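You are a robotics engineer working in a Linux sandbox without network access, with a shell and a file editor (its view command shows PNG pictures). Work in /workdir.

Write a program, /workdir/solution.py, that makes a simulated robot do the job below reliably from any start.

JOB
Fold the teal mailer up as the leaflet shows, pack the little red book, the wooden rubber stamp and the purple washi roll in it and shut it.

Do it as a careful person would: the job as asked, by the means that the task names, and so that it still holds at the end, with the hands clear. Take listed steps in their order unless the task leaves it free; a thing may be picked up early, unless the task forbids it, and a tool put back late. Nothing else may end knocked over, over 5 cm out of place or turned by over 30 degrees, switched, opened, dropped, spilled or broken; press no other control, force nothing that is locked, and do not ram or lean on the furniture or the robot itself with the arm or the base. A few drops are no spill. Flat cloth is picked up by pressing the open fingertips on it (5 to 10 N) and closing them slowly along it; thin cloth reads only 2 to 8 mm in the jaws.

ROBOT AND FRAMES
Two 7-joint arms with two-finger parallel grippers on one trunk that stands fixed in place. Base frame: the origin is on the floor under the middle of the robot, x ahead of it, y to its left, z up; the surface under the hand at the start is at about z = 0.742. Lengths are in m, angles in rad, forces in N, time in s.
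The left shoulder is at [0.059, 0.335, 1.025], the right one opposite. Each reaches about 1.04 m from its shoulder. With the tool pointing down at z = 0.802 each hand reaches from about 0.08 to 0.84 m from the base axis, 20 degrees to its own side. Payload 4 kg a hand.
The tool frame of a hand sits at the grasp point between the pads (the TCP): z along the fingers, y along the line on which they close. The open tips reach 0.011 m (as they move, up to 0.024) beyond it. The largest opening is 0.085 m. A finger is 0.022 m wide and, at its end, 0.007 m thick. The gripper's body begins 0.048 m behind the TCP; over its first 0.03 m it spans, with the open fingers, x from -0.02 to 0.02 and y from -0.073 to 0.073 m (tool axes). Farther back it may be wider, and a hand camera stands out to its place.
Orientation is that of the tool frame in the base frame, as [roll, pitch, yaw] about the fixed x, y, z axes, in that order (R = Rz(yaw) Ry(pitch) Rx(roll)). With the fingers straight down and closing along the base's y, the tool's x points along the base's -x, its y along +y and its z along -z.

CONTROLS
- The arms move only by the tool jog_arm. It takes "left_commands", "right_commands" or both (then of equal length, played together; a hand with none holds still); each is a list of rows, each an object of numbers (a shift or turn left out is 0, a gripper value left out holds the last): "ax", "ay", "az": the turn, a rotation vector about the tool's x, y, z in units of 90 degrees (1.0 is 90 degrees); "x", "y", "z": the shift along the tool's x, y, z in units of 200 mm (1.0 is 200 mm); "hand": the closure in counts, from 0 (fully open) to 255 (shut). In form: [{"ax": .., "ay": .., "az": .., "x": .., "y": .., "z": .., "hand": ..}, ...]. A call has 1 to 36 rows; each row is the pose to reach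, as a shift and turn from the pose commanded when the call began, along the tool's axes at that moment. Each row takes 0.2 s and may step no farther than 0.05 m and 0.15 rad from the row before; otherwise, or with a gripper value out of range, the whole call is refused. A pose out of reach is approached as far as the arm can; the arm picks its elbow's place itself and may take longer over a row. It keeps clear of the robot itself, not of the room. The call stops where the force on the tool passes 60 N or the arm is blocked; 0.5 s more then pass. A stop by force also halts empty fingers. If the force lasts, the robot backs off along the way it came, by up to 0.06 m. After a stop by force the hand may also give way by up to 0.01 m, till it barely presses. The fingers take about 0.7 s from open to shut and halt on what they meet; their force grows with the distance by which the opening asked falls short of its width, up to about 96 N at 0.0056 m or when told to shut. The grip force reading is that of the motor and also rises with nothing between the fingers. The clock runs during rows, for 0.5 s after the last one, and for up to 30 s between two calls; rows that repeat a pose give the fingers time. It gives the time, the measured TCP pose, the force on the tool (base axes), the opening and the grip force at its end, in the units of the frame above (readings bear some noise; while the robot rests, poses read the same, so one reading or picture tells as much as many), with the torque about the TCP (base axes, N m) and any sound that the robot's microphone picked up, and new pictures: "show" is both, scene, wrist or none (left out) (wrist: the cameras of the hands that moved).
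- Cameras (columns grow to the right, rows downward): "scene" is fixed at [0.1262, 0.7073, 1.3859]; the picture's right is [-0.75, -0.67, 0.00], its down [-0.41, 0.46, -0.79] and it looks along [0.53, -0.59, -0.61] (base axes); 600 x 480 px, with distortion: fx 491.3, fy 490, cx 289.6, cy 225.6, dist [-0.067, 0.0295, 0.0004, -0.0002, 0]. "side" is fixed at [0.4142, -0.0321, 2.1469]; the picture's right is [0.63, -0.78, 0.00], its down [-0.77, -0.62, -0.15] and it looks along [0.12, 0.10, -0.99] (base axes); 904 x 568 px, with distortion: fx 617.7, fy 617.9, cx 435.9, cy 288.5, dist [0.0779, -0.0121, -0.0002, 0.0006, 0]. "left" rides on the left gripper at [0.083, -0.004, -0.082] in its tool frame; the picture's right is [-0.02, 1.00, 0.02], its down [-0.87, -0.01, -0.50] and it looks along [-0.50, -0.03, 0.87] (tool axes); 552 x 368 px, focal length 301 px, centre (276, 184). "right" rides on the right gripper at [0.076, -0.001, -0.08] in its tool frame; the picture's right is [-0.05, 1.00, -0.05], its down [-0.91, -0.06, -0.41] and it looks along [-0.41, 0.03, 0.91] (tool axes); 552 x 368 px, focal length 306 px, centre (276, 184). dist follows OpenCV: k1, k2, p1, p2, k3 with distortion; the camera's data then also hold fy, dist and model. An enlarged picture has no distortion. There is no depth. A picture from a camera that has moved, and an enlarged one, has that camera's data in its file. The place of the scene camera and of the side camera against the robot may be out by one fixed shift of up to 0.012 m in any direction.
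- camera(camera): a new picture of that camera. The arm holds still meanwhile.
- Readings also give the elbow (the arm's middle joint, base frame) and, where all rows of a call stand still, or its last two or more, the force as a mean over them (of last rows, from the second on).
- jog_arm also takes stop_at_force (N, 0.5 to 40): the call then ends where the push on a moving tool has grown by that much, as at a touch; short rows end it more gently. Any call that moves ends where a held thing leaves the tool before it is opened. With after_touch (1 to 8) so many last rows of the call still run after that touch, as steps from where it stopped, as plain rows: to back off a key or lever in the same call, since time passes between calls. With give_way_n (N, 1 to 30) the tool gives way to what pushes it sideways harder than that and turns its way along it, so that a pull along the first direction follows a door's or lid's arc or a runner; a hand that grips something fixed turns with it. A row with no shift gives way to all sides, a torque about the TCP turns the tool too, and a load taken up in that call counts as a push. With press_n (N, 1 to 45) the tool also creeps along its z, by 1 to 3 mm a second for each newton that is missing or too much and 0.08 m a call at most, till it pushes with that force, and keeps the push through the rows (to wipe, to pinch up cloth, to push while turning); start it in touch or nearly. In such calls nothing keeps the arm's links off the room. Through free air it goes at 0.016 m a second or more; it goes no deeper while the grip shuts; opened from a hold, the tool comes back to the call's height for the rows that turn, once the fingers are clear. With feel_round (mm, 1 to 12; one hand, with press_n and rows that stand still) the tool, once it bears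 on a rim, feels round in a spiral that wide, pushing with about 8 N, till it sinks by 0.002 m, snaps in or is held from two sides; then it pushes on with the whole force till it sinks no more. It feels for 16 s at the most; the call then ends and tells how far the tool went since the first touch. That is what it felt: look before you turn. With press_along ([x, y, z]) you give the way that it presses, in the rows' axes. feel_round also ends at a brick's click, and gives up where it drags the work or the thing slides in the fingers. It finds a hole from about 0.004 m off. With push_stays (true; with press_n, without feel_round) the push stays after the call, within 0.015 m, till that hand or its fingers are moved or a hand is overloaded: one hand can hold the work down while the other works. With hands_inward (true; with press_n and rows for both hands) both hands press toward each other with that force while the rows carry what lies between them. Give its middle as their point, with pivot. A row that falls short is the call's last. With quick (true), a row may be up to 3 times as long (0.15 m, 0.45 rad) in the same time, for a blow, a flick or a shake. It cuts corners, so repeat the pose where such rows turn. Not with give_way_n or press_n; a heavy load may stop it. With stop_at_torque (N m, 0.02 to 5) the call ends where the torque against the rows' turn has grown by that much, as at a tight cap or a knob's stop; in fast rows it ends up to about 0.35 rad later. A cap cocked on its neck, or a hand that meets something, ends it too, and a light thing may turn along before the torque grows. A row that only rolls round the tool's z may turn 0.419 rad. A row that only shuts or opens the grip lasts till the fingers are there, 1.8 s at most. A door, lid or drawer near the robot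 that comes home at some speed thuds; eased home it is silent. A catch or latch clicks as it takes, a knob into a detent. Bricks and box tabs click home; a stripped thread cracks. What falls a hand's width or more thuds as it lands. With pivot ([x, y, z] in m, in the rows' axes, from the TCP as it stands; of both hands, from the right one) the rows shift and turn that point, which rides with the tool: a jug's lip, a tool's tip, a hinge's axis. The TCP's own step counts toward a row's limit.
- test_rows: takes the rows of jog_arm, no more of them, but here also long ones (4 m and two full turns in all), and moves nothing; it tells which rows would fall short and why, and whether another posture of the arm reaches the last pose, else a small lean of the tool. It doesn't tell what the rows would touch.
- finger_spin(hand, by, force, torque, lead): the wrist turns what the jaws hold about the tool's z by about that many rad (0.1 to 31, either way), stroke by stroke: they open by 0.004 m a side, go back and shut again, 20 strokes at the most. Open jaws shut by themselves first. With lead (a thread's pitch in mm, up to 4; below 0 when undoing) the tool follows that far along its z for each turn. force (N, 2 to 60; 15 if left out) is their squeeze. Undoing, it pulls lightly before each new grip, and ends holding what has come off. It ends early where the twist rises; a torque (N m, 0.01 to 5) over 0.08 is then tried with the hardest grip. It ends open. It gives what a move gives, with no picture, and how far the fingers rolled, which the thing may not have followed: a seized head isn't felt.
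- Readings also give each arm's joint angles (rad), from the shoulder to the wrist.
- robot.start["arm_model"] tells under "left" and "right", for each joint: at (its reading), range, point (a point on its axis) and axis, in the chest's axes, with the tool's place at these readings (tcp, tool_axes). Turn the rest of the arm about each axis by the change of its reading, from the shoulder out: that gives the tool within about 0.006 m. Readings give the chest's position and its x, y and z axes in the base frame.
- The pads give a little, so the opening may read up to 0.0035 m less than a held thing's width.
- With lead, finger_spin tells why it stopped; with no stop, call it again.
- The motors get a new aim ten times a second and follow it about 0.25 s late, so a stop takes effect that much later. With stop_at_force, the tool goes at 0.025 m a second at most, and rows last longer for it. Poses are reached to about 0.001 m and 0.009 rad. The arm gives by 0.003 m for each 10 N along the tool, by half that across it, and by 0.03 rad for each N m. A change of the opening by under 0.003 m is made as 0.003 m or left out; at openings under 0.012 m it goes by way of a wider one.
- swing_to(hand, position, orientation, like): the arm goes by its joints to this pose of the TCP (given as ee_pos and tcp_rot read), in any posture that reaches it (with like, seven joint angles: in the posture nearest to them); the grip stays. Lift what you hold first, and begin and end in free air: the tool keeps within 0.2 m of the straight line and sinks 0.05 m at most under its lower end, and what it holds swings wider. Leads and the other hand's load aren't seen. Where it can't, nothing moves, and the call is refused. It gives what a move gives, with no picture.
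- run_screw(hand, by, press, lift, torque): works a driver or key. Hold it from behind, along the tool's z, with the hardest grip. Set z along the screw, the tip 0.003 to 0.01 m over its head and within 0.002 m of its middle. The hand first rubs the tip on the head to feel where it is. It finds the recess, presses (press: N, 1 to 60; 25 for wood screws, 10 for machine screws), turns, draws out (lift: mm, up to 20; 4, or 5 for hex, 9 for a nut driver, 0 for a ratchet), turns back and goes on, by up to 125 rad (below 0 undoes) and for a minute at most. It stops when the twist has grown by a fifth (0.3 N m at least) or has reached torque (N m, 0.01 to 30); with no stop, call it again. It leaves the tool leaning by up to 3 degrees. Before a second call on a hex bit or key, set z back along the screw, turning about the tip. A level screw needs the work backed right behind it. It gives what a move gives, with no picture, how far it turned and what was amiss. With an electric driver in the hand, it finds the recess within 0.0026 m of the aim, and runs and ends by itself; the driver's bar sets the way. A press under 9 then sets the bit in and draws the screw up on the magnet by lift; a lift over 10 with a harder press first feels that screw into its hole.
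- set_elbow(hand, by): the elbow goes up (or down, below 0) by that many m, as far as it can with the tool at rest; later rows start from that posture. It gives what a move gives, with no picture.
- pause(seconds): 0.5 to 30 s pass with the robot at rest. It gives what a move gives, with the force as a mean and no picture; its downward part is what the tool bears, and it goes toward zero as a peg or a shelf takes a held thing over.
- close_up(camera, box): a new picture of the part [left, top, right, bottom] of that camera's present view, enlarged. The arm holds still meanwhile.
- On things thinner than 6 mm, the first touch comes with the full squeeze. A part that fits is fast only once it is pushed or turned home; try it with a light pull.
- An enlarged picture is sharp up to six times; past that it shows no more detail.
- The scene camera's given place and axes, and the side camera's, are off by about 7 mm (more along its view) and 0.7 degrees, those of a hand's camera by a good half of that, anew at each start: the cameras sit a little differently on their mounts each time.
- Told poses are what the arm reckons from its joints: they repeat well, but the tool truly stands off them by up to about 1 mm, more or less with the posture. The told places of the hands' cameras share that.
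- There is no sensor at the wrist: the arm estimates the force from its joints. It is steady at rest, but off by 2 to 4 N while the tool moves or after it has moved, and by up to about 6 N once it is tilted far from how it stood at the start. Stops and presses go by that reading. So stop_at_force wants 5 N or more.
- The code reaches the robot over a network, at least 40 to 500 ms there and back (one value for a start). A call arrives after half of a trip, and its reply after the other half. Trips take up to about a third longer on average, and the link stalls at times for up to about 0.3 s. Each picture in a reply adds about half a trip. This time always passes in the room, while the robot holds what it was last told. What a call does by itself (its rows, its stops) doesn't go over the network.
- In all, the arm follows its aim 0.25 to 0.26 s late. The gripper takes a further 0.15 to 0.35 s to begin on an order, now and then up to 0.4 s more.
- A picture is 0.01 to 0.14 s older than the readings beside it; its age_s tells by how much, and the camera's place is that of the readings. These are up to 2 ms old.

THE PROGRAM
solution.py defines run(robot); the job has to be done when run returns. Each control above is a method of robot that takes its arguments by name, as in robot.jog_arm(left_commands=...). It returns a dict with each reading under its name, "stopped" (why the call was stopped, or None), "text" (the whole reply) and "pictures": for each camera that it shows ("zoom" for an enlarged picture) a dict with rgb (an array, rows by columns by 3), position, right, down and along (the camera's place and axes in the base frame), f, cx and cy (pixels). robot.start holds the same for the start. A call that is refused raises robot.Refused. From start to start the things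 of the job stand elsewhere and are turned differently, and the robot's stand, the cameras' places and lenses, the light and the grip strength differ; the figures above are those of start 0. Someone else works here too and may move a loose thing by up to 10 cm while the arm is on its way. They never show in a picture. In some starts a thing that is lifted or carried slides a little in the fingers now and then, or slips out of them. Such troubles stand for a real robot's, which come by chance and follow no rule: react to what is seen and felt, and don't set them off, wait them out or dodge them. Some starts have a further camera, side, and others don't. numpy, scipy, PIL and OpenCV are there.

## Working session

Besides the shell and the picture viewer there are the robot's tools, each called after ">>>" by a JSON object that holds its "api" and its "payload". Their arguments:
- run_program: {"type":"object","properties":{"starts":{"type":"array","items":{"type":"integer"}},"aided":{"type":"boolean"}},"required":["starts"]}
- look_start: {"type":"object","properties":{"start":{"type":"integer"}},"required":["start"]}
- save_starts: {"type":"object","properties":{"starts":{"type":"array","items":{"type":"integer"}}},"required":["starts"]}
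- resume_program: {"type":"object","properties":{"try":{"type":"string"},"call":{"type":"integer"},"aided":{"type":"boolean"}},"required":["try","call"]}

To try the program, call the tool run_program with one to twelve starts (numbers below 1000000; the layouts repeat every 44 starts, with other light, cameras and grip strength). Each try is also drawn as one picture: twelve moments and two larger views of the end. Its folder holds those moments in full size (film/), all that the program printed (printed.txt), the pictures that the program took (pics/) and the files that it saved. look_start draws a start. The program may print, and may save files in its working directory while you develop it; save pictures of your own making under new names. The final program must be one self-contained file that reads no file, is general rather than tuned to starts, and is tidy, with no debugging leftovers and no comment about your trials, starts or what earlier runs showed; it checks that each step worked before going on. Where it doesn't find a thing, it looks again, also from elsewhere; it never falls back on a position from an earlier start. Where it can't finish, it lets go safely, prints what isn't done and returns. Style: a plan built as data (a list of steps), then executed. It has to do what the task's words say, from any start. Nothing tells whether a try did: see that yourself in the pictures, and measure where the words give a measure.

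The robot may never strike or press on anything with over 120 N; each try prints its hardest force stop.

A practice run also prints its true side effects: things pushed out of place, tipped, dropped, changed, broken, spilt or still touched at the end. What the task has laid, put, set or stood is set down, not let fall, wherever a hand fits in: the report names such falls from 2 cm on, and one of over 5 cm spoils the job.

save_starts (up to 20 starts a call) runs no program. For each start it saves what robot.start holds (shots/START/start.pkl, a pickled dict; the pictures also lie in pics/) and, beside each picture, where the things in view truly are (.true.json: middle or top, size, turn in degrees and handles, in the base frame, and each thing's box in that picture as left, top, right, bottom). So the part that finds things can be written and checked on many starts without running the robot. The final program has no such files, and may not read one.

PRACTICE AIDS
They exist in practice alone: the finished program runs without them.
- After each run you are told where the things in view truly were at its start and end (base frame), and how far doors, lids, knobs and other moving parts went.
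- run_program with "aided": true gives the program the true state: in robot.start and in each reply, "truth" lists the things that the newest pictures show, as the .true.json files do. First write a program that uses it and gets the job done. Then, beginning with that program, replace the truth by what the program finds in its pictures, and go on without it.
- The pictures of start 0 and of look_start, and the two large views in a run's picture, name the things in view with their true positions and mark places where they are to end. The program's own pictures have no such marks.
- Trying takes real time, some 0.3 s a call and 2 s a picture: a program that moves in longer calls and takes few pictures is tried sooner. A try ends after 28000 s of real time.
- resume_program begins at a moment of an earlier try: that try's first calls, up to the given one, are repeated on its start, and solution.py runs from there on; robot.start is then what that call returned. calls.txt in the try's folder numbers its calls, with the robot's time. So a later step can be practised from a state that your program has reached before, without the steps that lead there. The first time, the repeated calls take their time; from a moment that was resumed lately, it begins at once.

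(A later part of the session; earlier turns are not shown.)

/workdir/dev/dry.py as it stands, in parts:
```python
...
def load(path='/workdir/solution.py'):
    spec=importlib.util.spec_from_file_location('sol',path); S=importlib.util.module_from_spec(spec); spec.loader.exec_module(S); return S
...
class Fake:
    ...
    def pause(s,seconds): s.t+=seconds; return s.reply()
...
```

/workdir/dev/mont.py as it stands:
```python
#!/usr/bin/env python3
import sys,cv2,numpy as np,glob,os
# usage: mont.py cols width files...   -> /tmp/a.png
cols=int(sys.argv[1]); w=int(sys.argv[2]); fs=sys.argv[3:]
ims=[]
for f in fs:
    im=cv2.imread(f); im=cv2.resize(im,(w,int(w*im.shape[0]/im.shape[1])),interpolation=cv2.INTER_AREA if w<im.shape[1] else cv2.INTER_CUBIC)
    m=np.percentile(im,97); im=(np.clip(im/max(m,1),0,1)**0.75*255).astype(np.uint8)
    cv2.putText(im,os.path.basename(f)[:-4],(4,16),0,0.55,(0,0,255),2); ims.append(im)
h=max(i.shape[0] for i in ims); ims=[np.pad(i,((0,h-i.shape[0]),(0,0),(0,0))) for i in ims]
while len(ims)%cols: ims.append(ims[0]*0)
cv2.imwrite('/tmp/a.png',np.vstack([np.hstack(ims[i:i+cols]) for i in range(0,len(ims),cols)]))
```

```bash
cd /workdir; dev/l 16 | sed -n '/== 5/,$p' | cut -c1-175
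```

```text
== 5 take hold of the front wall
88 177s travel_round R(-67.7 -41.6 45.7) e(0.0 0.3 0.6) F(-0 0 2) w44.5
89 182s hold_front_wall R(-59.9 -42.3 45.8) e(-0.1 -0.4 0.8) F(-1 1 0) w2.7
90 183s hold_front_wall R(-58.8 -41.6 45.9) e(0.9 0.3 4.9) F(-2 -1 8) w2.7
93   LOOK moved(1.6 1.5 -0.0) front=89 back=96 lid=-9 lfe=-44 lbe=-79? rfe=-44 rbe=-45
== 6 draw the mailer out
94 186s draw_out R(-60.4 -42.6 45.7) e(0.8 0.8 4.8) F(1 -2 9) w2.7
97   LOOK moved(0.4 -1.1 -0.3) front=89 back=93 lid=-9 lfe=-44 lbe=-79? rfe=-44 rbe=-45
== 7 fold the left ears in
98 194s travel_round L(45.2 195.0 27.9) e(-0.1 0.2 0.8) F(0 -0 0) w0.0
101   LOOK moved(-0.0 0.1 0.0) front=89 back=92 lid=-10 lfe=-44? lbe=-45 rfe=-44 rbe=-45?
102 204s fold_ear L(37.2 58.4 27.9) e(-0.3 -0.2 0.9) F(-2 -0 -1) w0.0
103 208s fold_ear L(42.2 56.2 28.3) e(-0.7 0.2 1.3) F(-2 -1 -1) w0.0
106   LOOK moved(1.3 -0.4 -0.4) front=88 back=81 lid=-10 lfe=-44 lbe=166 rfe=-44 rbe=-45?
107 213s fold_ear L(24.9 180.4 27.8) e(-0.6 0.8 0.8) F(-1 -1 1) w0.0
110   LOOK moved(-1.7 0.5 0.4) front=89 back=82 lid=-10? lfe=-44 lbe=97 rfe=-44 rbe=-45?
111 223s fold_ear L(-26.8 69.9 27.5) e(-0.6 0.4 0.5) F(0 1 -1) w0.0
112 229s fold_ear L(-43.2 56.2 27.9) e(-0.5 0.2 0.9) F(3 -1 0) w0.0 rF(-2 1 8)
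115   LOOK moved(-1.3 0.8 0.5) front=89 back=82 lid=-10? lfe=172 lbe=96 rfe=-44 rbe=-38
116 234s fold_ear L(-26.1 180.0 27.9) e(0.2 0.0 0.8) F(-2 -2 -0) w0.0
119   LOOK moved(1.5 -0.9 -0.5) front=89 back=82 lid=-10? lfe=101 lbe=96 rfe=-44 rbe=-38
== 8 change hands
120 241s travel_round L(-59.9 42.0 45.5) e(-0.2 0.0 0.6) F(-0 -0 1) w43.7 rF(-2 -5 23)
121 245s hold_front_wall L(-60.0 41.5 46.0) e(-0.3 -0.5 1.1) F(-3 -4 1) w2.7 rF(0 3 10)
122 248s hold_front_wall R(-59.6 -42.3 46.4) e(1.6 0.4 4.8) F(-0 1 0) w30.0
123 249s hold_front_wall L(-58.7 41.1 45.8) e(0.9 -0.8 4.9) F(-2 1 11) w2.7
126   LOOK moved(1.8 -0.3 0.0) front=89 back=82 lid=-11 lfe=101 lbe=96 rfe=-44 rbe=-38
== 9 fold the right ears in
127 256s travel_round R(45.0 -194.6 27.1) e(-0.4 0.3 -0.0) F(1 -1 1) w0.0
130   LOOK moved(-0.3 0.7 -0.1) front=89 back=82 lid=-11? lfe=101 lbe=96 rfe=-44? rbe=-38
131 266s fold_ear lF(1 1 8) R(37.2 -58.5 27.0) e(-0.5 0.1 -0.0) F(-1 -1 1) w0.0
132 271s fold_ear lF(2 -2 11) R(42.4 -55.9 27.4) e(-0.6 0.1 0.4) F(-1 -1 1) w0.0
135   LOOK moved(1.4 0.8 0.4) front=89 back=73 lid=-11 lfe=100 lbe=96 rfe=-44 rbe=160
136 276s fold_ear lF(-0 1 9) R(25.3 -179.6 27.3) e(-0.1 -0.1 0.3) F(1 0 0) w0.0
139   LOOK moved(-1.3 -0.4 -0.3) front=89 back=75 lid=-11? lfe=100 lbe=96 rfe=-44 rbe=94
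140 286s fold_ear lF(-1 -1 12) R(-26.5 -69.5 27.3) e(-0.5 0.0 0.3) F(1 -1 -0) w0.0
141 291s fold_ear R(-43.0 -56.5 27.5) e(-0.3 -0.5 0.5) F(0 0 1) w0.0
144   LOOK moved(-1.1 -0.6 -0.4) front=89 back=79 lid=-11? lfe=100 lbe=96 rfe=172 rbe=94
145 296s fold_ear lF(-1 -2 10) R(-26.6 -179.6 27.3) e(-0.5 0.4 0.3) F(-1 2 1) w0.0
148   LOOK moved(1.1 0.6 0.4) front=89 back=80 lid=-11? lfe=100 lbe=96 rfe=101 rbe=94
== 10 set the back wall upright
149 302s travel_round lF(1 3 13) R(106.6 -191.7 132.2) e(-0.4 0.3 0.2) F(-0 -1 -0) w45.6
152   LOOK moved(-0.7 0.2 -0.1) front=89 back=80 lid=-12 lfe=100 lbe=96 rfe=101 rbe=94
153 307s square_back_wall lF(-2 6 28) R(52.4 -132.1 149.1) e(-1.0 -0.1 0.3) F(1 1 -2) w45.6
154 309s square_back_wall lF(0 -0 11) R(73.7 -191.7 144.9) e(0.0 0.3 -0.1) F(-1 2 -0) w45.6
157   LOOK moved(0.0 0.0 0.0) front=89 back=90 lid=-11 lfe=100 lbe=96 rfe=101 rbe=94
== 11 raise the right outer wall
158 315s travel_round lF(-2 -1 13) R(0.2 -234.6 18.8) e(0.1 0.6 0.9) F(1 1 -1) w45.6
161   LOOK moved(0.1 -0.1 0.1) front=89 back=88 lid=-11? lfe=100 lbe=96 rfe=101 rbe=94
162 319s lift_by_edge R(0.3 -231.0 3.1) e(0.3 -0.6 1.0) F(-2 -4 4) w45.6
163 320s lift_by_edge R(-0.4 -226.1 3.1) e(-0.4 -0.3 1.0) F(-1 -4 2) w45.6
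164 321s lift_by_edge lF(-1 -0 9) R(0.8 -224.0 3.1) e(0.8 -2.3 1.0) F(-1 -6 1) w45.6
165 322s lift_by_edge lF(-1 5 8) R(0.8 -222.9 3.1) e(0.8 -3.5 1.0) F(-1 -8 1) w45.6
166 324s lift_by_edge lF(0 7 6) R(1.3 -221.7 3.1) e(1.3 -4.3 1.0) F(-1 -9 3) w46.0
167 329s lift_by_edge R(-0.9 -233.7 72.3) e(-0.9 0.2 0.7) F(1 1 1) w45.6
170   LOOK moved(-0.4 0.1 -0.0) front=89 back=86 lid=-11? lfe=100 lbe=96 rfe=101 rbe=94?
171 339s raise_side lF(1 2 10) R(-0.6 -74.0 143.6) e(-0.6 0.0 0.4) F(1 -1 -1) w45.6
172 341s raise_side lF(-0 2 13) R(-0.7 -74.0 143.6) e(-0.7 -0.1 0.4) F(-0 -1 0) w45.6
175   LOOK moved(0.2 0.0 0.2) front=89 back=86? lid=-12 lfe=100 lbe=96 rfe=101 rbe=93 ro=81 rt=17 ri=5
176 345s raise_side lF(-0 4 14) R(-0.5 -180.8 145.9) e(-0.4 -0.2 0.5) F(-1 -0 -1) w45.6
179   LOOK moved(-0.2 -0.0 -0.2) front=89 back=84 lid=-12? lfe=100 lbe=96 rfe=101 rbe=93? ro=42 rt=11
== 12 roll the right inner wall in
180 349s roll_side R(-21.0 -277.2 115.4) e(-1.0 -0.0 0.4) F(0 2 -1) w75.6
181 355s roll_side lF(-1 1 8) R(-19.9 -70.3 70.9) e(-0.7 0.3 1.1) F(2 1 2) w62.3
184   LOOK moved(-0.7 -0.7 -0.1) front=89 back=83 lid=-12? lfe=100 lbe=96 rfe=101 rbe=93 ro=90 rt=76 ri=10
185 362s roll_side lF(-1 1 8) R(-20.6 -81.3 30.6) e(-0.7 0.4 0.8) F(1 -0 3) w36.1
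188   LOOK moved(0.9 0.7 0.3) front=89 back=86 lid=-12? lfe=100 lbe=96 rfe=91 rbe=89 ro=89 rt=98 ri=51
189 368s roll_side lF(-1 -2 13) R(-19.5 -94.0 29.0) e(0.4 1.0 6.4) F(-2 0 10) w9.5
192   LOOK moved(1.1 1.4 0.3) front=89 back=86 lid=-12? lfe=100 lbe=96 rfe=90 rbe=90 ro=90 rt=75 ri=105
193 373s roll_side lF(-0 -0 8) R(-21.9 -95.6 29.9) e(-0.2 0.8 6.1) F(0 0 -1) w35.0
194 374s roll_side lF(-0 0 8) R(-22.0 -96.3 104.5) e(-0.3 0.1 0.7) F(0 0 -1) w35.0
197   LOOK moved(-1.9 -1.3 -0.5) front=89 back=88 lid=-12? lfe=100 lbe=96 rfe=90 rbe=90 ro=90 rt=80 ri=99
== 13 change hands
198 382s travel_round lF(-0 -2 8) R(-59.7 -42.0 46.0) e(-0.0 0.1 1.1) F(-0 0 -0) w44.1
199 386s hold_front_wall R(-60.1 -42.0 45.5) e(-0.4 -0.0 0.6) F(-1 0 -1) w2.7
200 390s hold_front_wall L(-61.5 42.0 44.6) e(-1.7 0.8 3.1) F(0 0 1) w30.0
201 391s hold_front_wall R(-58.9 -40.6 45.1) e(0.7 1.3 4.2) F(-1 -0 6) w2.7
204   LOOK moved(1.1 0.4 -0.1) front=89 back=88 lid=-12? lfe=100 lbe=96 rfe=90 rbe=90 ro=90 rt=80 ri=99
== 14 raise the left outer wall
205 398s travel_round L(-0.1 235.2 18.0) e(-0.1 0.0 0.1) F(0 -0 1) w46.0
208   LOOK moved(-0.4 0.3 -0.0) front=89 back=88 lid=-12? lfe=100 lbe=96? rfe=90 rbe=90 ro=90 rt=80 ri=99
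209 402s lift_by_edge L(0.4 230.9 2.9) e(0.4 0.7 0.8) F(-0 1 3) w46.0
210 403s lift_by_edge L(-0.5 226.1 3.1) e(-0.5 0.3 1.0) F(0 -0 1) w46.0
211 404s lift_by_edge L(0.3 223.0 3.2) e(0.3 2.8 1.0) F(1 3 1) w46.4 rF(1 -2 7)
212 405s lift_by_edge L(1.3 221.7 3.4) e(1.2 3.8 1.2) F(1 6 0) w46.4 rF(-0 -3 9)
213 411s lift_by_edge L(-0.1 234.5 72.3) e(-0.1 0.1 0.5) F(-1 -0 -0) w46.0 rF(-0 -1 9)
216   LOOK moved(0.4 -0.3 0.0) front=89 back=88 lid=-12? lfe=100 lbe=96? rfe=90 rbe=90 ro=90 rt=80 ri=99
217 421s raise_side L(-0.3 74.2 144.2) e(-0.2 0.3 0.9) F(-1 1 0) w46.0
218 423s raise_side L(-0.2 74.2 144.2) e(-0.1 0.3 0.9) F(-1 1 0) w46.0
221   LOOK moved(-0.1 0.4 0.2) front=89 back=88 lid=-12 lfe=100 lbe=96 rfe=90 rbe=90 ro=90 rt=80 ri=99
222 427s raise_side L(-0.0 181.5 146.6) e(-0.1 1.0 1.1) F(-0 -0 -2) w46.0 rF(-1 2 7)
225   LOOK moved(-0.1 0.0 -0.2) front=89 back=88 lid=-12 lfe=100 lbe=96? lo=45? rfe=90 rbe=90 ro=90 rt=80 ri=99
== 15 roll the left inner wall in
226 431s roll_side L(-20.2 271.5 121.9) e(-0.1 0.3 0.6) F(-1 0 0) w75.2
227 437s roll_side L(-20.0 71.6 70.7) e(-0.7 0.9 0.7) F(0 -0 0) w63.1
230   LOOK moved(-0.1 -0.1 -0.0) front=89 back=88 lid=-12? lfe=100 lbe=96 rfe=90 rbe=90 ro=90 rt=80 ri=99
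231 445s roll_side L(-20.6 82.4 30.6) e(-0.6 0.6 0.9) F(0 -0 -0) w35.7
234   LOOK moved(0.2 -0.2 -0.2) front=89 back=88 lid=-12? lfe=100 lbe=96 rfe=90 rbe=90 ro=90 rt=80 ri=99
235 451s roll_side L(-20.8 95.8 23.4) e(-0.8 0.7 0.8) F(-1 0 0) w8.0
238   LOOK moved(-0.1 0.4 0.3) front=89 back=88 lid=-12? lfe=92 lbe=96 rfe=90 rbe=90 ro=90 rt=80 ri=99
239 455s roll_side L(-20.5 95.5 24.8) e(-0.9 0.7 0.9) F(-1 0 0) w35.3
240 456s roll_side L(-20.5 95.4 105.2) e(-0.9 0.6 1.3) F(1 0 -0) w35.3
243   LOOK moved(0.2 -0.2 -0.3) front=89 back=88 lid=-12? lfe=92 lbe=96 lt=90? li=90? rfe=90 rbe=90 ro=90 rt=80 ri=99
```

```bash
cd /workdir && dev/l 17 | sed -n '/== 10/,$p' | grep -v '^  ' | cut -c1-175; dev/l 17 | tail -3;  dev/l 5 | sed -n '/== 5/,$p' | grep -v '^    ' | cut -c1-175
```

```text
== 10 set the back wall upright
146 290s travel_round lF(1 -3 9) R(115.5 -191.8 124.8) e(0.3 0.3 -0.3) F(-0 -0 0) w45.2
149   LOOK moved(-0.2 -0.0 -0.2) front=89 back=75 lid=-19? lfe=100 lbe=93 rfe=100 rbe=94
150 294s square_back_wall lF(1 -2 8) R(63.0 -131.5 146.0) e(-0.2 0.5 0.3) F(-0 -1 0) w45.2
151 296s square_back_wall lF(1 -2 9) R(83.0 -192.4 141.4) e(-0.1 -0.3 0.8) F(-1 0 -0) w45.2
154   LOOK moved(0.0 0.0 0.0) front=89 back=92 lid=-20 lfe=100 lbe=93 rfe=100 rbe=94
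== 11 raise the right outer wall
155 301s travel_round lF(0 1 10) R(0.2 -235.7 16.9) e(0.2 -0.5 -0.9) F(0 -0 0) w45.2
158   LOOK moved(0.2 0.2 0.2) front=89 back=92 lid=-20? lfe=100 lbe=93 rfe=100 rbe=94
159 305s lift_by_edge lF(-0 -3 9) R(0.5 -230.3 3.0) e(0.5 -0.0 1.0) F(0 -1 2) w45.2
160 306s lift_by_edge lF(2 -3 10) R(-0.1 -226.5 2.9) e(-0.1 -0.8 0.9) F(-1 -2 3) w45.2
161 307s lift_by_edge lF(2 -3 10) R(0.0 -226.2 2.7) e(0.0 -4.3 0.7) F(-2 -5 4) w45.5
162 308s lift_by_edge lF(2 -3 10) R(0.1 -225.8 2.7) e(0.1 -5.8 0.7) F(-2 -7 4) w45.5
163 314s lift_by_edge lF(1 -3 11) R(-0.1 -236.2 71.1) e(-0.1 0.3 0.2) F(-1 -0 2) w45.2
166   LOOK moved(0.0 0.2 -0.0) front=89 back=91 lid=-20? lfe=100 lbe=93 rfe=100 rbe=94?
167 323s raise_side lF(1 -1 10) R(-0.5 -73.7 143.4) e(-0.5 0.2 0.2) F(0 -1 0) w45.2
168 325s raise_side lF(1 -1 10) R(-0.5 -73.7 143.4) e(-0.5 0.2 0.2) F(0 -1 0) w45.2
171   LOOK moved(-0.0 0.9 0.3) front=89 back=91? lid=-20 lfe=100 lbe=93 rfe=100 rbe=94 ro=81 rt=16 ri=7
172 328s raise_side lF(2 -2 9) R(0.2 -180.8 145.5) e(0.2 -0.4 0.1) F(0 -1 1) w45.2
175   LOOK moved(-0.2 -0.9 -0.1) front=89 back=90 lid=-20? lfe=100 lbe=93 rfe=100 rbe=94? ro=42 rt=9 ri=2
== 12 roll the right inner wall in
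176 332s roll_side lF(1 -2 10) R(-19.9 -276.1 116.8) e(0.1 0.2 0.9) F(-0 1 0) w75.2
177 338s roll_side lF(3 -3 10) R(-20.0 -70.1 70.9) e(-0.7 0.5 0.9) F(-1 -0 2) w63.2
180   LOOK moved(-0.1 -0.4 -0.3) front=89 back=90 lid=-20? lfe=100 lbe=93 rfe=100 rbe=94 ro=90 rt=75 ri=11
181 344s roll_side lF(2 -3 10) R(-19.9 -82.2 29.7) e(0.1 -0.4 0.1) F(1 -1 0) w34.7
184   LOOK moved(0.0 0.0 0.0) front=89 back=90 lid=-20? lfe=100 lbe=93 rfe=94 rbe=93 ro=90 rt=99 ri=49
185 350s roll_side lF(1 -4 9) R(-19.9 -89.4 27.8) e(0.1 5.0 4.9) F(-3 5 8) w22.0
188   LOOK moved(-0.2 0.2 0.2) front=89 back=90 lid=-20? lfe=100 lbe=93 rfe=90 rbe=90 ro=89 rt=88 ri=78
189 354s roll_side lF(2 -2 11) R(-21.0 -90.3 29.7) e(-0.6 3.7 5.9) F(-1 0 -1) w34.7
Traceback (most recent call last):
<run_path>.Failed: a move fell short: out of reach

    raise Failed("a move fell short: " + (stopped or "out of reach"))
<run_path>.Failed: a move fell short: out of reach

== 5 take hold of the front wall
84 141s travel_round R(-66.9 -42.4 45.5) e(0.9 -0.4 0.5) F(-3 1 3) w44.3
85 145s hold_front_wall R(-59.7 -42.3 44.8) e(0.0 -0.2 -0.1) F(-4 -0 -1) w2.9
86 145s hold_front_wall R(-59.1 -42.0 44.8) e(0.6 -0.0 3.9) F(-4 1 2) w2.9
89   LOOK moved(1.6 0.3 -0.4) front=89 back=98 lid=-10 lfe=-44 lbe=-79? rfe=-44 rbe=-45
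== 6 draw the mailer out
90 148s draw_out R(-63.5 -39.8 45.1) e(-2.3 2.9 4.2) F(-7 2 7) w3.2
93   LOOK moved(-4.1 3.0 0.0) front=89 back=97 lid=-10 lfe=-44 lbe=-79? rfe=-44 rbe=-45
== 7 fold the left ears in
94 153s travel_round L(43.5 194.3 26.6) e(-2.0 -0.6 -0.4) F(-3 -2 1) w0.0 rF(-6 -0 7)
97   LOOK moved(0.7 -0.4 0.2) front=89 back=97 lid=-10 lfe=-44? lbe=-45 rfe=-44 rbe=-45?
98 162s fold_ear L(62.7 95.5 17.5) e(23.2 35.5 -8.3) F(-1 0 2) w0.0
   ! stops so far: 1
   ! stopped in row 36 (left hand): the arm was blocked
 "solution.py", line 768, in run
  File "solution.py", line 567, in fold_ears
  File "solution.py", line 556, in fold_ear
  File "solution.py", line 239, in go
  File "solution.py", line 263, in go_together
<run_path>.Failed: a move fell short: stopped in row 36 (left hand): the arm was blocked; the commanded pose is now the measured one
```

```bash
cd /workdir && grep '!' runs/026_*/log.txt | cut -c1-250; ls runs/026_start5 | grep -v pkl; ls runs/026_start5/film; dev/mont.py 2 700 $(ls runs/026_start5/film/*.png | tail -2)
```

```text
runs/026_start16/log.txt:   ! stopped in row 3 (right hand): the held thing left the tool
runs/026_start17/log.txt:   ! stopped in row 3 (right hand): the held thing left the tool
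runs/026_start17/log.txt:   ! right hand out of reach, approached as far as the arm can: row 1 (row 1: the arm can't take that pose from this posture; short by 0.0 m and 0.052 rad)
runs/026_start5/log.txt:   ! stopped in row 3 (right hand): the held thing left the tool
runs/026_start5/log.txt:   ! stops so far: 1
runs/026_start5/log.txt:   ! stopped in row 36 (left hand): the arm was blocked
calls.txt
film
film.png
log.txt
pics
printed.txt
solution.py
00_0s.png
01_15s.png
02_27s.png
03_39s.png
04_61s.png
05_75s.png
06_83s.png
07_98s.png
08_114s.png
09_131s.png
10_153s.png
11_162s.png
```

View runs/026_start5/film.png

```text
The path runs/026_start5/film.png is not an absolute path, it should start with `/`. Maybe you meant /runs/026_start5/film.png?
```

View /workdir/runs/026_start5/film.png

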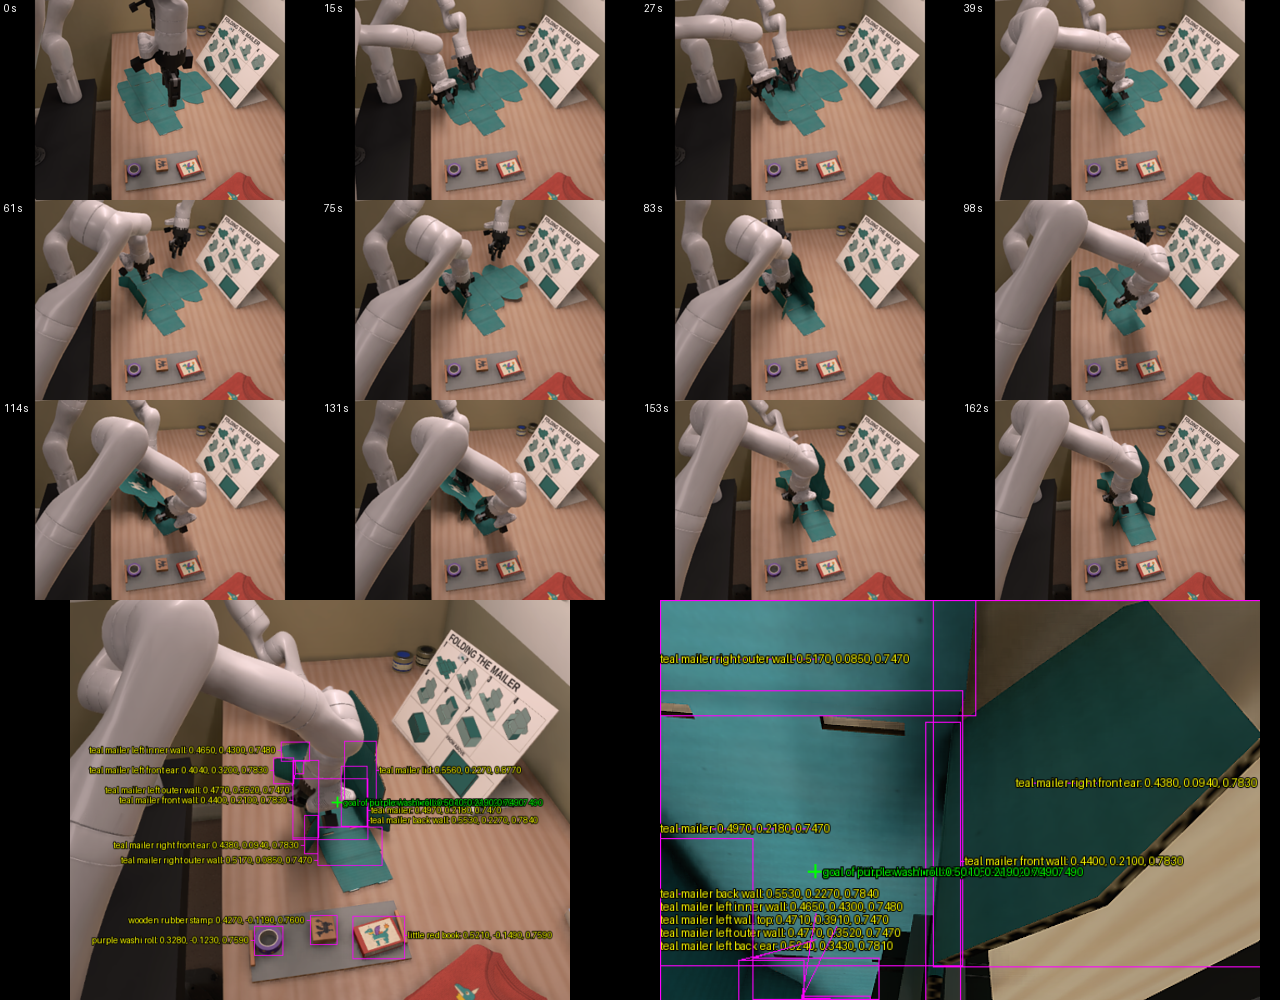

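```bash
cd /workdir && python3 - <<'E'
import pickle,glob,numpy as np
np.set_printoptions(precision=2,suppress=True)
for s in (5,16,17,10):
    for f in sorted(glob.glob(f'runs/026_start{s}/state_*.pkl'))[5:]:
        r=pickle.load(open(f,'rb'))['reading']; print(s,f[-6:-4],np.array(r['left_joint angles']),np.array(r['right_joint angles']))
m=pickle.load(open('shots/0/start.pkl','rb'))['arm_model']['left']; print(m['range'])
E
```

```text
5 05 [-0.15  0.6  -0.02  1.26 -0.19  1.37 -1.74] [ 0.67  0.94  0.24  1.44 -0.95  0.92 -1.11]
5 06 [-0.15  0.6  -0.02  1.26 -0.19  1.37 -1.74] [ 1.    0.85  0.28  1.47 -0.87  0.8  -1.45]
5 07 [-0.15  0.6  -0.02  1.26 -0.19  1.37 -1.74] [ 0.92  0.87  0.31  1.45 -0.9   0.8  -1.5 ]
16 05 [ 0.12  0.72  0.35  1.08 -0.42  1.48 -1.71] [ 0.41  0.99 -0.01  1.29 -0.65  0.93 -1.21]
16 06 [ 0.12  0.72  0.35  1.08 -0.42  1.48 -1.71] [ 0.7   0.86  0.01  1.44 -0.62  0.78 -1.46]
16 07 [ 0.12  0.72  0.35  1.07 -0.42  1.48 -1.71] [ 0.77  0.84  0.06  1.47 -0.68  0.68 -1.62]
16 08 [-0.82  1.07 -0.16  1.56 -0.55  1.3   0.67] [ 0.76  0.84  0.05  1.48 -0.68  0.67 -1.61]
16 09 [-0.15  0.57  0.07  2.16 -0.92  0.61 -0.72] [ 0.76  0.85  0.05  1.48 -0.69  0.67 -1.61]
16 10 [-0.17  0.57  0.06  2.16 -0.92  0.62 -0.7 ] [-0.06  1.18 -0.52  1.41 -0.62  0.9   0.21]
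16 11 [-0.17  0.57  0.06  2.16 -0.92  0.62 -0.7 ] [ 0.5   0.89  0.14  0.98 -0.48  1.22 -1.67]
16 12 [-0.16  0.58  0.06  2.16 -0.92  0.62 -0.7 ] [ 0.45  0.75 -0.19  1.25 -0.14  1.05 -0.34]
16 13 [-0.17  0.58  0.06  2.17 -0.93  0.62 -0.69] [ 0.91  0.84  0.11  1.16  0.01  1.04 -0.67]
16 14 [-0.15  0.57  0.07  2.17 -0.91  0.61 -0.72] [ 0.8   0.85  0.12  1.46 -0.73  0.71 -1.6 ]
16 15 [-0.45  0.45 -0.06  1.79 -0.29  0.98  0.4 ] [ 0.8   0.85  0.12  1.46 -0.73  0.71 -1.6 ]
16 16 [ 0.31  0.38  0.35  2.07 -0.19  0.58 -0.  ] [ 0.8   0.85  0.12  1.46 -0.73  0.71 -1.6 ]
17 05 [-0.23  0.6  -0.23  1.31 -0.07  1.3  -1.86] [ 0.58  0.93  0.14  1.49 -0.9   0.85 -1.08]
17 06 [-0.23  0.6  -0.23  1.31 -0.07  1.3  -1.86] [ 0.91  0.83  0.16  1.54 -0.82  0.71 -1.42]
17 07 [-0.23  0.6  -0.23  1.31 -0.07  1.3  -1.86] [ 0.87  0.87  0.23  1.47 -0.85  0.75 -1.5 ]
17 08 [-1.13  1.22 -0.7   1.56 -0.09  1.14  0.27] [ 0.86  0.87  0.22  1.48 -0.86  0.73 -1.48]
17 09 [-0.5   0.64 -0.42  2.16 -0.5   0.4  -1.12] [ 0.86  0.87  0.23  1.48 -0.86  0.73 -1.49]
17 10 [-0.49  0.63 -0.41  2.16 -0.5   0.4  -1.13] [ 0.09  1.14 -0.23  1.39 -0.88  1.05  0.38]
17 11 [-0.49  0.63 -0.41  2.16 -0.5   0.4  -1.13] [ 0.58  0.93  0.37  0.95 -0.67  1.28 -1.57]
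17 12 [-0.51  0.64 -0.43  2.16 -0.47  0.39 -1.16] [ 0.58  0.75  0.07  1.26 -0.35  1.07 -0.18]
10 05 [-0.35  0.68 -0.32  1.16 -0.    1.39 -1.9 ] [ 0.56  1.05  0.05  1.16 -0.69  0.98 -1.3 ]
10 06 [-0.35  0.68 -0.32  1.16 -0.    1.39 -1.9 ] [ 0.86  0.93  0.11  1.26 -0.65  0.86 -1.56]
10 07 [-0.35  0.68 -0.32  1.16 -0.    1.39 -1.9 ] [ 0.92  0.95  0.18  1.24 -0.69  0.8  -1.77]
10 08 [-1.21  1.31 -0.82  1.33  0.08  1.37  0.19] [ 0.91  0.95  0.18  1.24 -0.7   0.79 -1.76]
10 09 [-0.76  0.67 -0.51  2.08 -0.25  0.53 -1.18] [ 0.91  0.95  0.18  1.24 -0.7   0.79 -1.76]
10 10 [-0.74  0.66 -0.5   2.08 -0.25  0.53 -1.19] [ 0.1   1.2  -0.48  1.31 -0.69  0.89  0.15]
10 11 [-0.74  0.66 -0.5   2.08 -0.25  0.53 -1.19] [ 0.6   0.98  0.18  0.78 -0.49  1.3  -1.8 ]
10 12 [-0.74  0.66 -0.5   2.08 -0.25  0.52 -1.19] [ 0.59  0.84 -0.11  1.06 -0.18  1.13 -0.42]
10 13 [-0.74  0.66 -0.5   2.08 -0.25  0.53 -1.19] [ 0.98  0.99  0.14  0.85 -0.03  1.21 -0.73]
10 14 [-0.75  0.67 -0.51  2.08 -0.26  0.53 -1.18] [ 0.91  0.95  0.18  1.24 -0.7   0.79 -1.76]
10 15 [-1.06  0.66 -0.83  1.66  0.23  1.05  0.05] [ 0.91  0.95  0.18  1.24 -0.7   0.79 -1.76]
10 16 [-0.48  0.42 -0.44  2.03  0.33  0.6  -0.34] [ 0.91  0.95  0.18  1.24 -0.7   0.79 -1.76]
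[[-3.05433, 3.05433], [-2.19911, 2.19911], [-3.05433, 3.05433], [0.03491, 2.53073], [-3.05433, 3.05433], [-2.04204, 2.04204], [-3.05433, 3.05433]]
```

```bash
cd /workdir && cat > dev/peek.py <<'E'
def run(robot):
    for k,v in robot.start.items():
        if k not in ('pictures','truth','arm_model','text'): print(k,v)
    for c in ('side','left','right','scene'):
        try: robot.camera(camera=c)
        except Exception as e: print(c,e)
    r=robot.pause(seconds=1); print(r['left_ee_pos'],r['left_wrist_force'],r['left_joint angles'])
E
cp dev/peek.py solution.py; dev/mont.py 2 700 runs/026_start5/film/10_153s.png runs/026_start5/film/11_162s.png $(ls runs/026_start5/pics/*.png | tail -3 | head -2)
```

```text
(no output)
```

View /tmp/a.png

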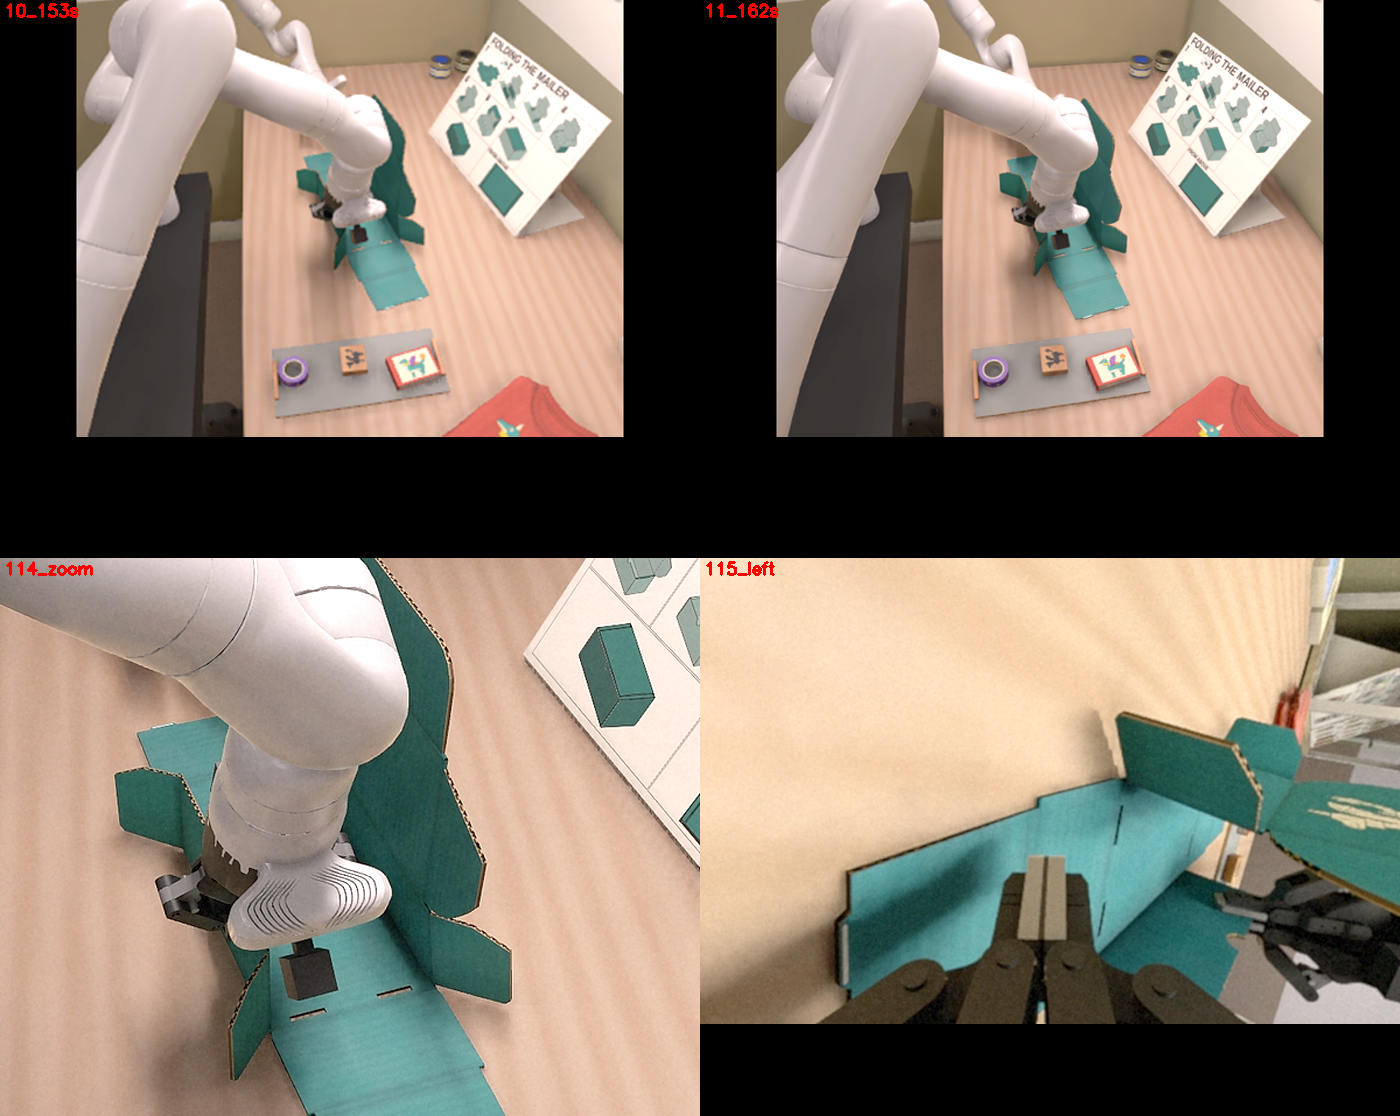

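>>> {"api": "resume_program", "payload": {"try": "026_start5", "call": 98}}

```text
start 5: the program ran to its end; ended at 165 s after 5 calls; force stops 0; side effects: none; picture: runs/027_start5/film.png
truly, at the start (base frame, m): teal mailer middle [0.394, 0.298, 0.747], turned -110.0 degrees; little red book middle [0.528, -0.17, 0.759], turned 85.0 degrees; teal mailer inside top [0.398, 0.297, 0.748], turned -110.0 degrees; wooden rubber stamp middle [0.442, -0.129, 0.76], turned 106.0 degrees; purple washi roll middle [0.344, -0.139, 0.759], turned 135.0 degrees; teal mailer back wall middle [0.484, 0.265, 0.747], turned to -0.0 degrees (shut 90.0, open 0.0); order board middle [0.445, -0.152, 0.752], turned -93.0 degrees; teal mailer lid middle [0.572, 0.233, 0.747], turned to -0.0 degrees (shut 90.0, open 0.0); teal mailer left back ear middle [0.524, 0.38, 0.747], turned to 0.0 degrees (shut 90.0, open 0.0); teal mailer right back ear middle [0.441, 0.152, 0.747], turned to 0.0 degrees (shut 90.0, open 0.0); teal mailer left outer wall middle [0.44, 0.425, 0.747], turned to -0.0 degrees (shut 90.0, open 0.0); teal mailer left lid wing middle [0.611, 0.34, 0.747], turned to 0.0 degrees (shut 90.0, open 0.0); teal mailer right outer wall middle [0.348, 0.171, 0.747], turned to -0.0 degrees (shut 90.0, open 0.0); teal mailer right lid wing middle [0.532, 0.126, 0.747], turned to 0.0 degrees (shut 90.0, open 0.0); teal mailer front wall middle [0.304, 0.331, 0.747], turned to 0.0 degrees (shut 90.0, open 0.0); teal mailer left wall top middle [0.454, 0.462, 0.747], turned to 0.0 degrees (shut 90.0, open 0.0)
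truly, at the end (base frame, m): teal mailer middle [0.394, 0.298, 0.747], turned -110.0 degrees; little red book middle [0.528, -0.17, 0.759], turned 85.0 degrees; teal mailer inside top [0.397, 0.297, 0.749], turned -110.0 degrees; wooden rubber stamp middle [0.442, -0.129, 0.76], turned 106.0 degrees; purple washi roll middle [0.344, -0.139, 0.759], turned 135.0 degrees; teal mailer right back ear middle [0.441, 0.152, 0.747], turned to 0.0 degrees (shut 90.0, open 0.0); teal mailer left back ear middle [0.523, 0.38, 0.747], turned to 0.0 degrees (shut 90.0, open 0.0); teal mailer back wall middle [0.484, 0.266, 0.747], turned to -0.0 degrees (shut 90.0, open 0.0); teal mailer left lid wing middle [0.611, 0.341, 0.747], turned to 0.0 degrees (shut 90.0, open 0.0); teal mailer lid middle [0.572, 0.234, 0.747], turned to 0.0 degrees (shut 90.0, open 0.0); teal mailer right lid wing middle [0.533, 0.126, 0.747], turned to -0.0 degrees (shut 90.0, open 0.0); teal mailer right outer wall middle [0.348, 0.171, 0.747], turned to 0.0 degrees (shut 90.0, open 0.0); teal mailer left outer wall middle [0.44, 0.425, 0.747], turned to -0.0 degrees (shut 90.0, open 0.0); teal mailer right wall top middle [0.334, 0.134, 0.747], turned to 0.0 degrees (shut 90.0, open 0.0); teal mailer left wall top middle [0.453, 0.463, 0.747], turned to 0.1 degrees (shut 90.0, open 0.0); teal mailer right inner wall middle [0.321, 0.097, 0.747], turned to -0.0 degrees (shut 90.0, open 0.0)
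truly, parts that move: teal mailer back wall turns from 90 (shut) to 0 (open) degrees: -0 at the start, -0 to -0 on the way, -0 at the end; teal mailer lid turns from 90 (shut) to 0 (open) degrees: -0 at the start, -0 to -0 on the way, 0 at the end; teal mailer left back ear turns from 90 (shut) to 0 (open) degrees: 0 at the start, 0 to 0 on the way, 0 at the end; teal mailer right back ear turns from 90 (shut) to 0 (open) degrees: 0 at the start, 0 to 0 on the way, 0 at the end; teal mailer left outer wall turns from 90 (shut) to 0 (open) degrees: -0 at the start, -0 to -0 on the way, -0 at the end; teal mailer left lid wing turns from 90 (shut) to 0 (open) degrees: 0 at the start, 0 to 0 on the way, 0 at the end; teal mailer right outer wall turns from 90 (shut) to 0 (open) degrees: -0 at the start, -0 to -0 on the way, 0 at the end; teal mailer right lid wing turns from 90 (shut) to 0 (open) degrees: 0 at the start, 0 to 0 on the way, -0 at the end
stopped None
clock 163.2
left_ee_pos [0.5132, 0.3229, 0.7861]
left_tcp_rot [2.182, 0.024, 0.381]
left_wrist_force [-2.4, -2.3, 1.7]
left_wrist_torque [0.57, -0.06, 0.31]
left_gripper_width 0.0
left_gripper_force 28.2
left_joint angles [-1.047, 1.148, -0.74, 1.89, -0.508, 0.56, 0.675]
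left_elbow [0.2451, 0.6639, 1.2011]
right_ee_pos [0.4495, 0.1755, 0.8089]
right_tcp_rot [-3.124, 0.438, -1.382]
right_wrist_force [-1.5, -2.3, 1.5]
right_wrist_torque [0.04, -0.25, -0.01]
right_gripper_width 0.0
right_gripper_force 27.8
right_joint angles [0.92, 0.876, 0.321, 1.443, -0.908, 0.803, -1.489]
right_elbow [0.2611, -0.0749, 1.292]
left joints allow a turn about the tool's z of [3.84, -4.363]
chest position [0.0001, 0.0001, 1.0247]
chest axes [[1.0, 0.0, 0.0], [0.0, 1.0, 0.0], [0.0, 0.0, 1.0]]
[0.5129, 0.3229, 0.7862] [-2.5, -2.4, 1.7] [-1.047, 1.148, -0.74, 1.89, -0.51, 0.56, 0.675]
```

```bash
cd /workdir && head -3 runs/025_start5/log.txt; head -12 runs/026_start5/log.txt | cut -c1-160; tail -4 runs/026_start5/calls.txt; python3 - <<'E'
import cv2,glob,numpy as np
a=[cv2.imread(f) for f in ('runs/026_start5/film/10_153s.png','runs/026_start5/film/11_162s.png',sorted(glob.glob('runs/027_start5/film/*.png'))[-1])]
print(a[0].shape)
h,w=a[0].shape[:2]
cv2.imwrite('/tmp/a.png',np.hstack([cv2.resize((np.clip(i[0:int(h*.62),int(w*.33):int(w*.63)]/200,0,1)**.8*255).astype(np.uint8),(480,620),interpolation=cv2.INTER_CUBIC) for i in a]))
E
```

```text
== 0 find the blank
0   LOOK moved(393.6 298.0 -20.0) z0 tilt 0 
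== 1 turn the blank to face the robot
== 0 find the blank
0   LOOK moved(434.0 278.6 14.1) z0 tilt 0 
== 1 turn the blank to face the robot
1 6s travel L(77.2 163.7 18.4) e(-0.8 -0.4 -0.4) F(-0 1 2) w0.0 R(-77.7 -164.5 18.5) e(0.4 -0.5 -0.3) F(-1 0 2) w0.0
2 11s square_up L(49.1 164.2 54.1) e(-0.5 -0.1 0.0) F(1 2 2) w0.0 R(-70.4 -176.8 54.2) e(0.8 -0.1 0.1) F(-1 -0 -0) w0.0
5   LOOK moved(-9.6 -4.9 5.5) z0 tilt 0 
== 2 raise the front wall
6 15s travel L(37.6 11.2 15.4) e(-0.3 -0.8 -0.4) F(-2 0 1) w0.0 R(-117.3 -30.4 17.1) e(0.4 -0.4 -0.6) F(-0 0 0) w44.6
7 16s hold_down L(37.7 11.4 8.4) e(-0.3 -0.5 11.5) F(-5 2 30) w0.0
10   LOOK moved(-0.0 0.1 -0.0) z0 tilt 0 
11 19s lift_by_edge lF(-5 1 30) R(-113.2 -30.1 3.3) e(-0.3 -0.0 1.3) F(-4 1 5) w45.4
12 20s lift_by_edge lF(-5 1 30) R(-108.9 -29.6 3.1) e(-3.0 0.5 1.0) F(-9 -0 5) w45.7
95 153.0 s close_up
96 153.1 s camera
97 153.3 s camera
98 161.6 s jog_arm
(400, 640, 3)
```

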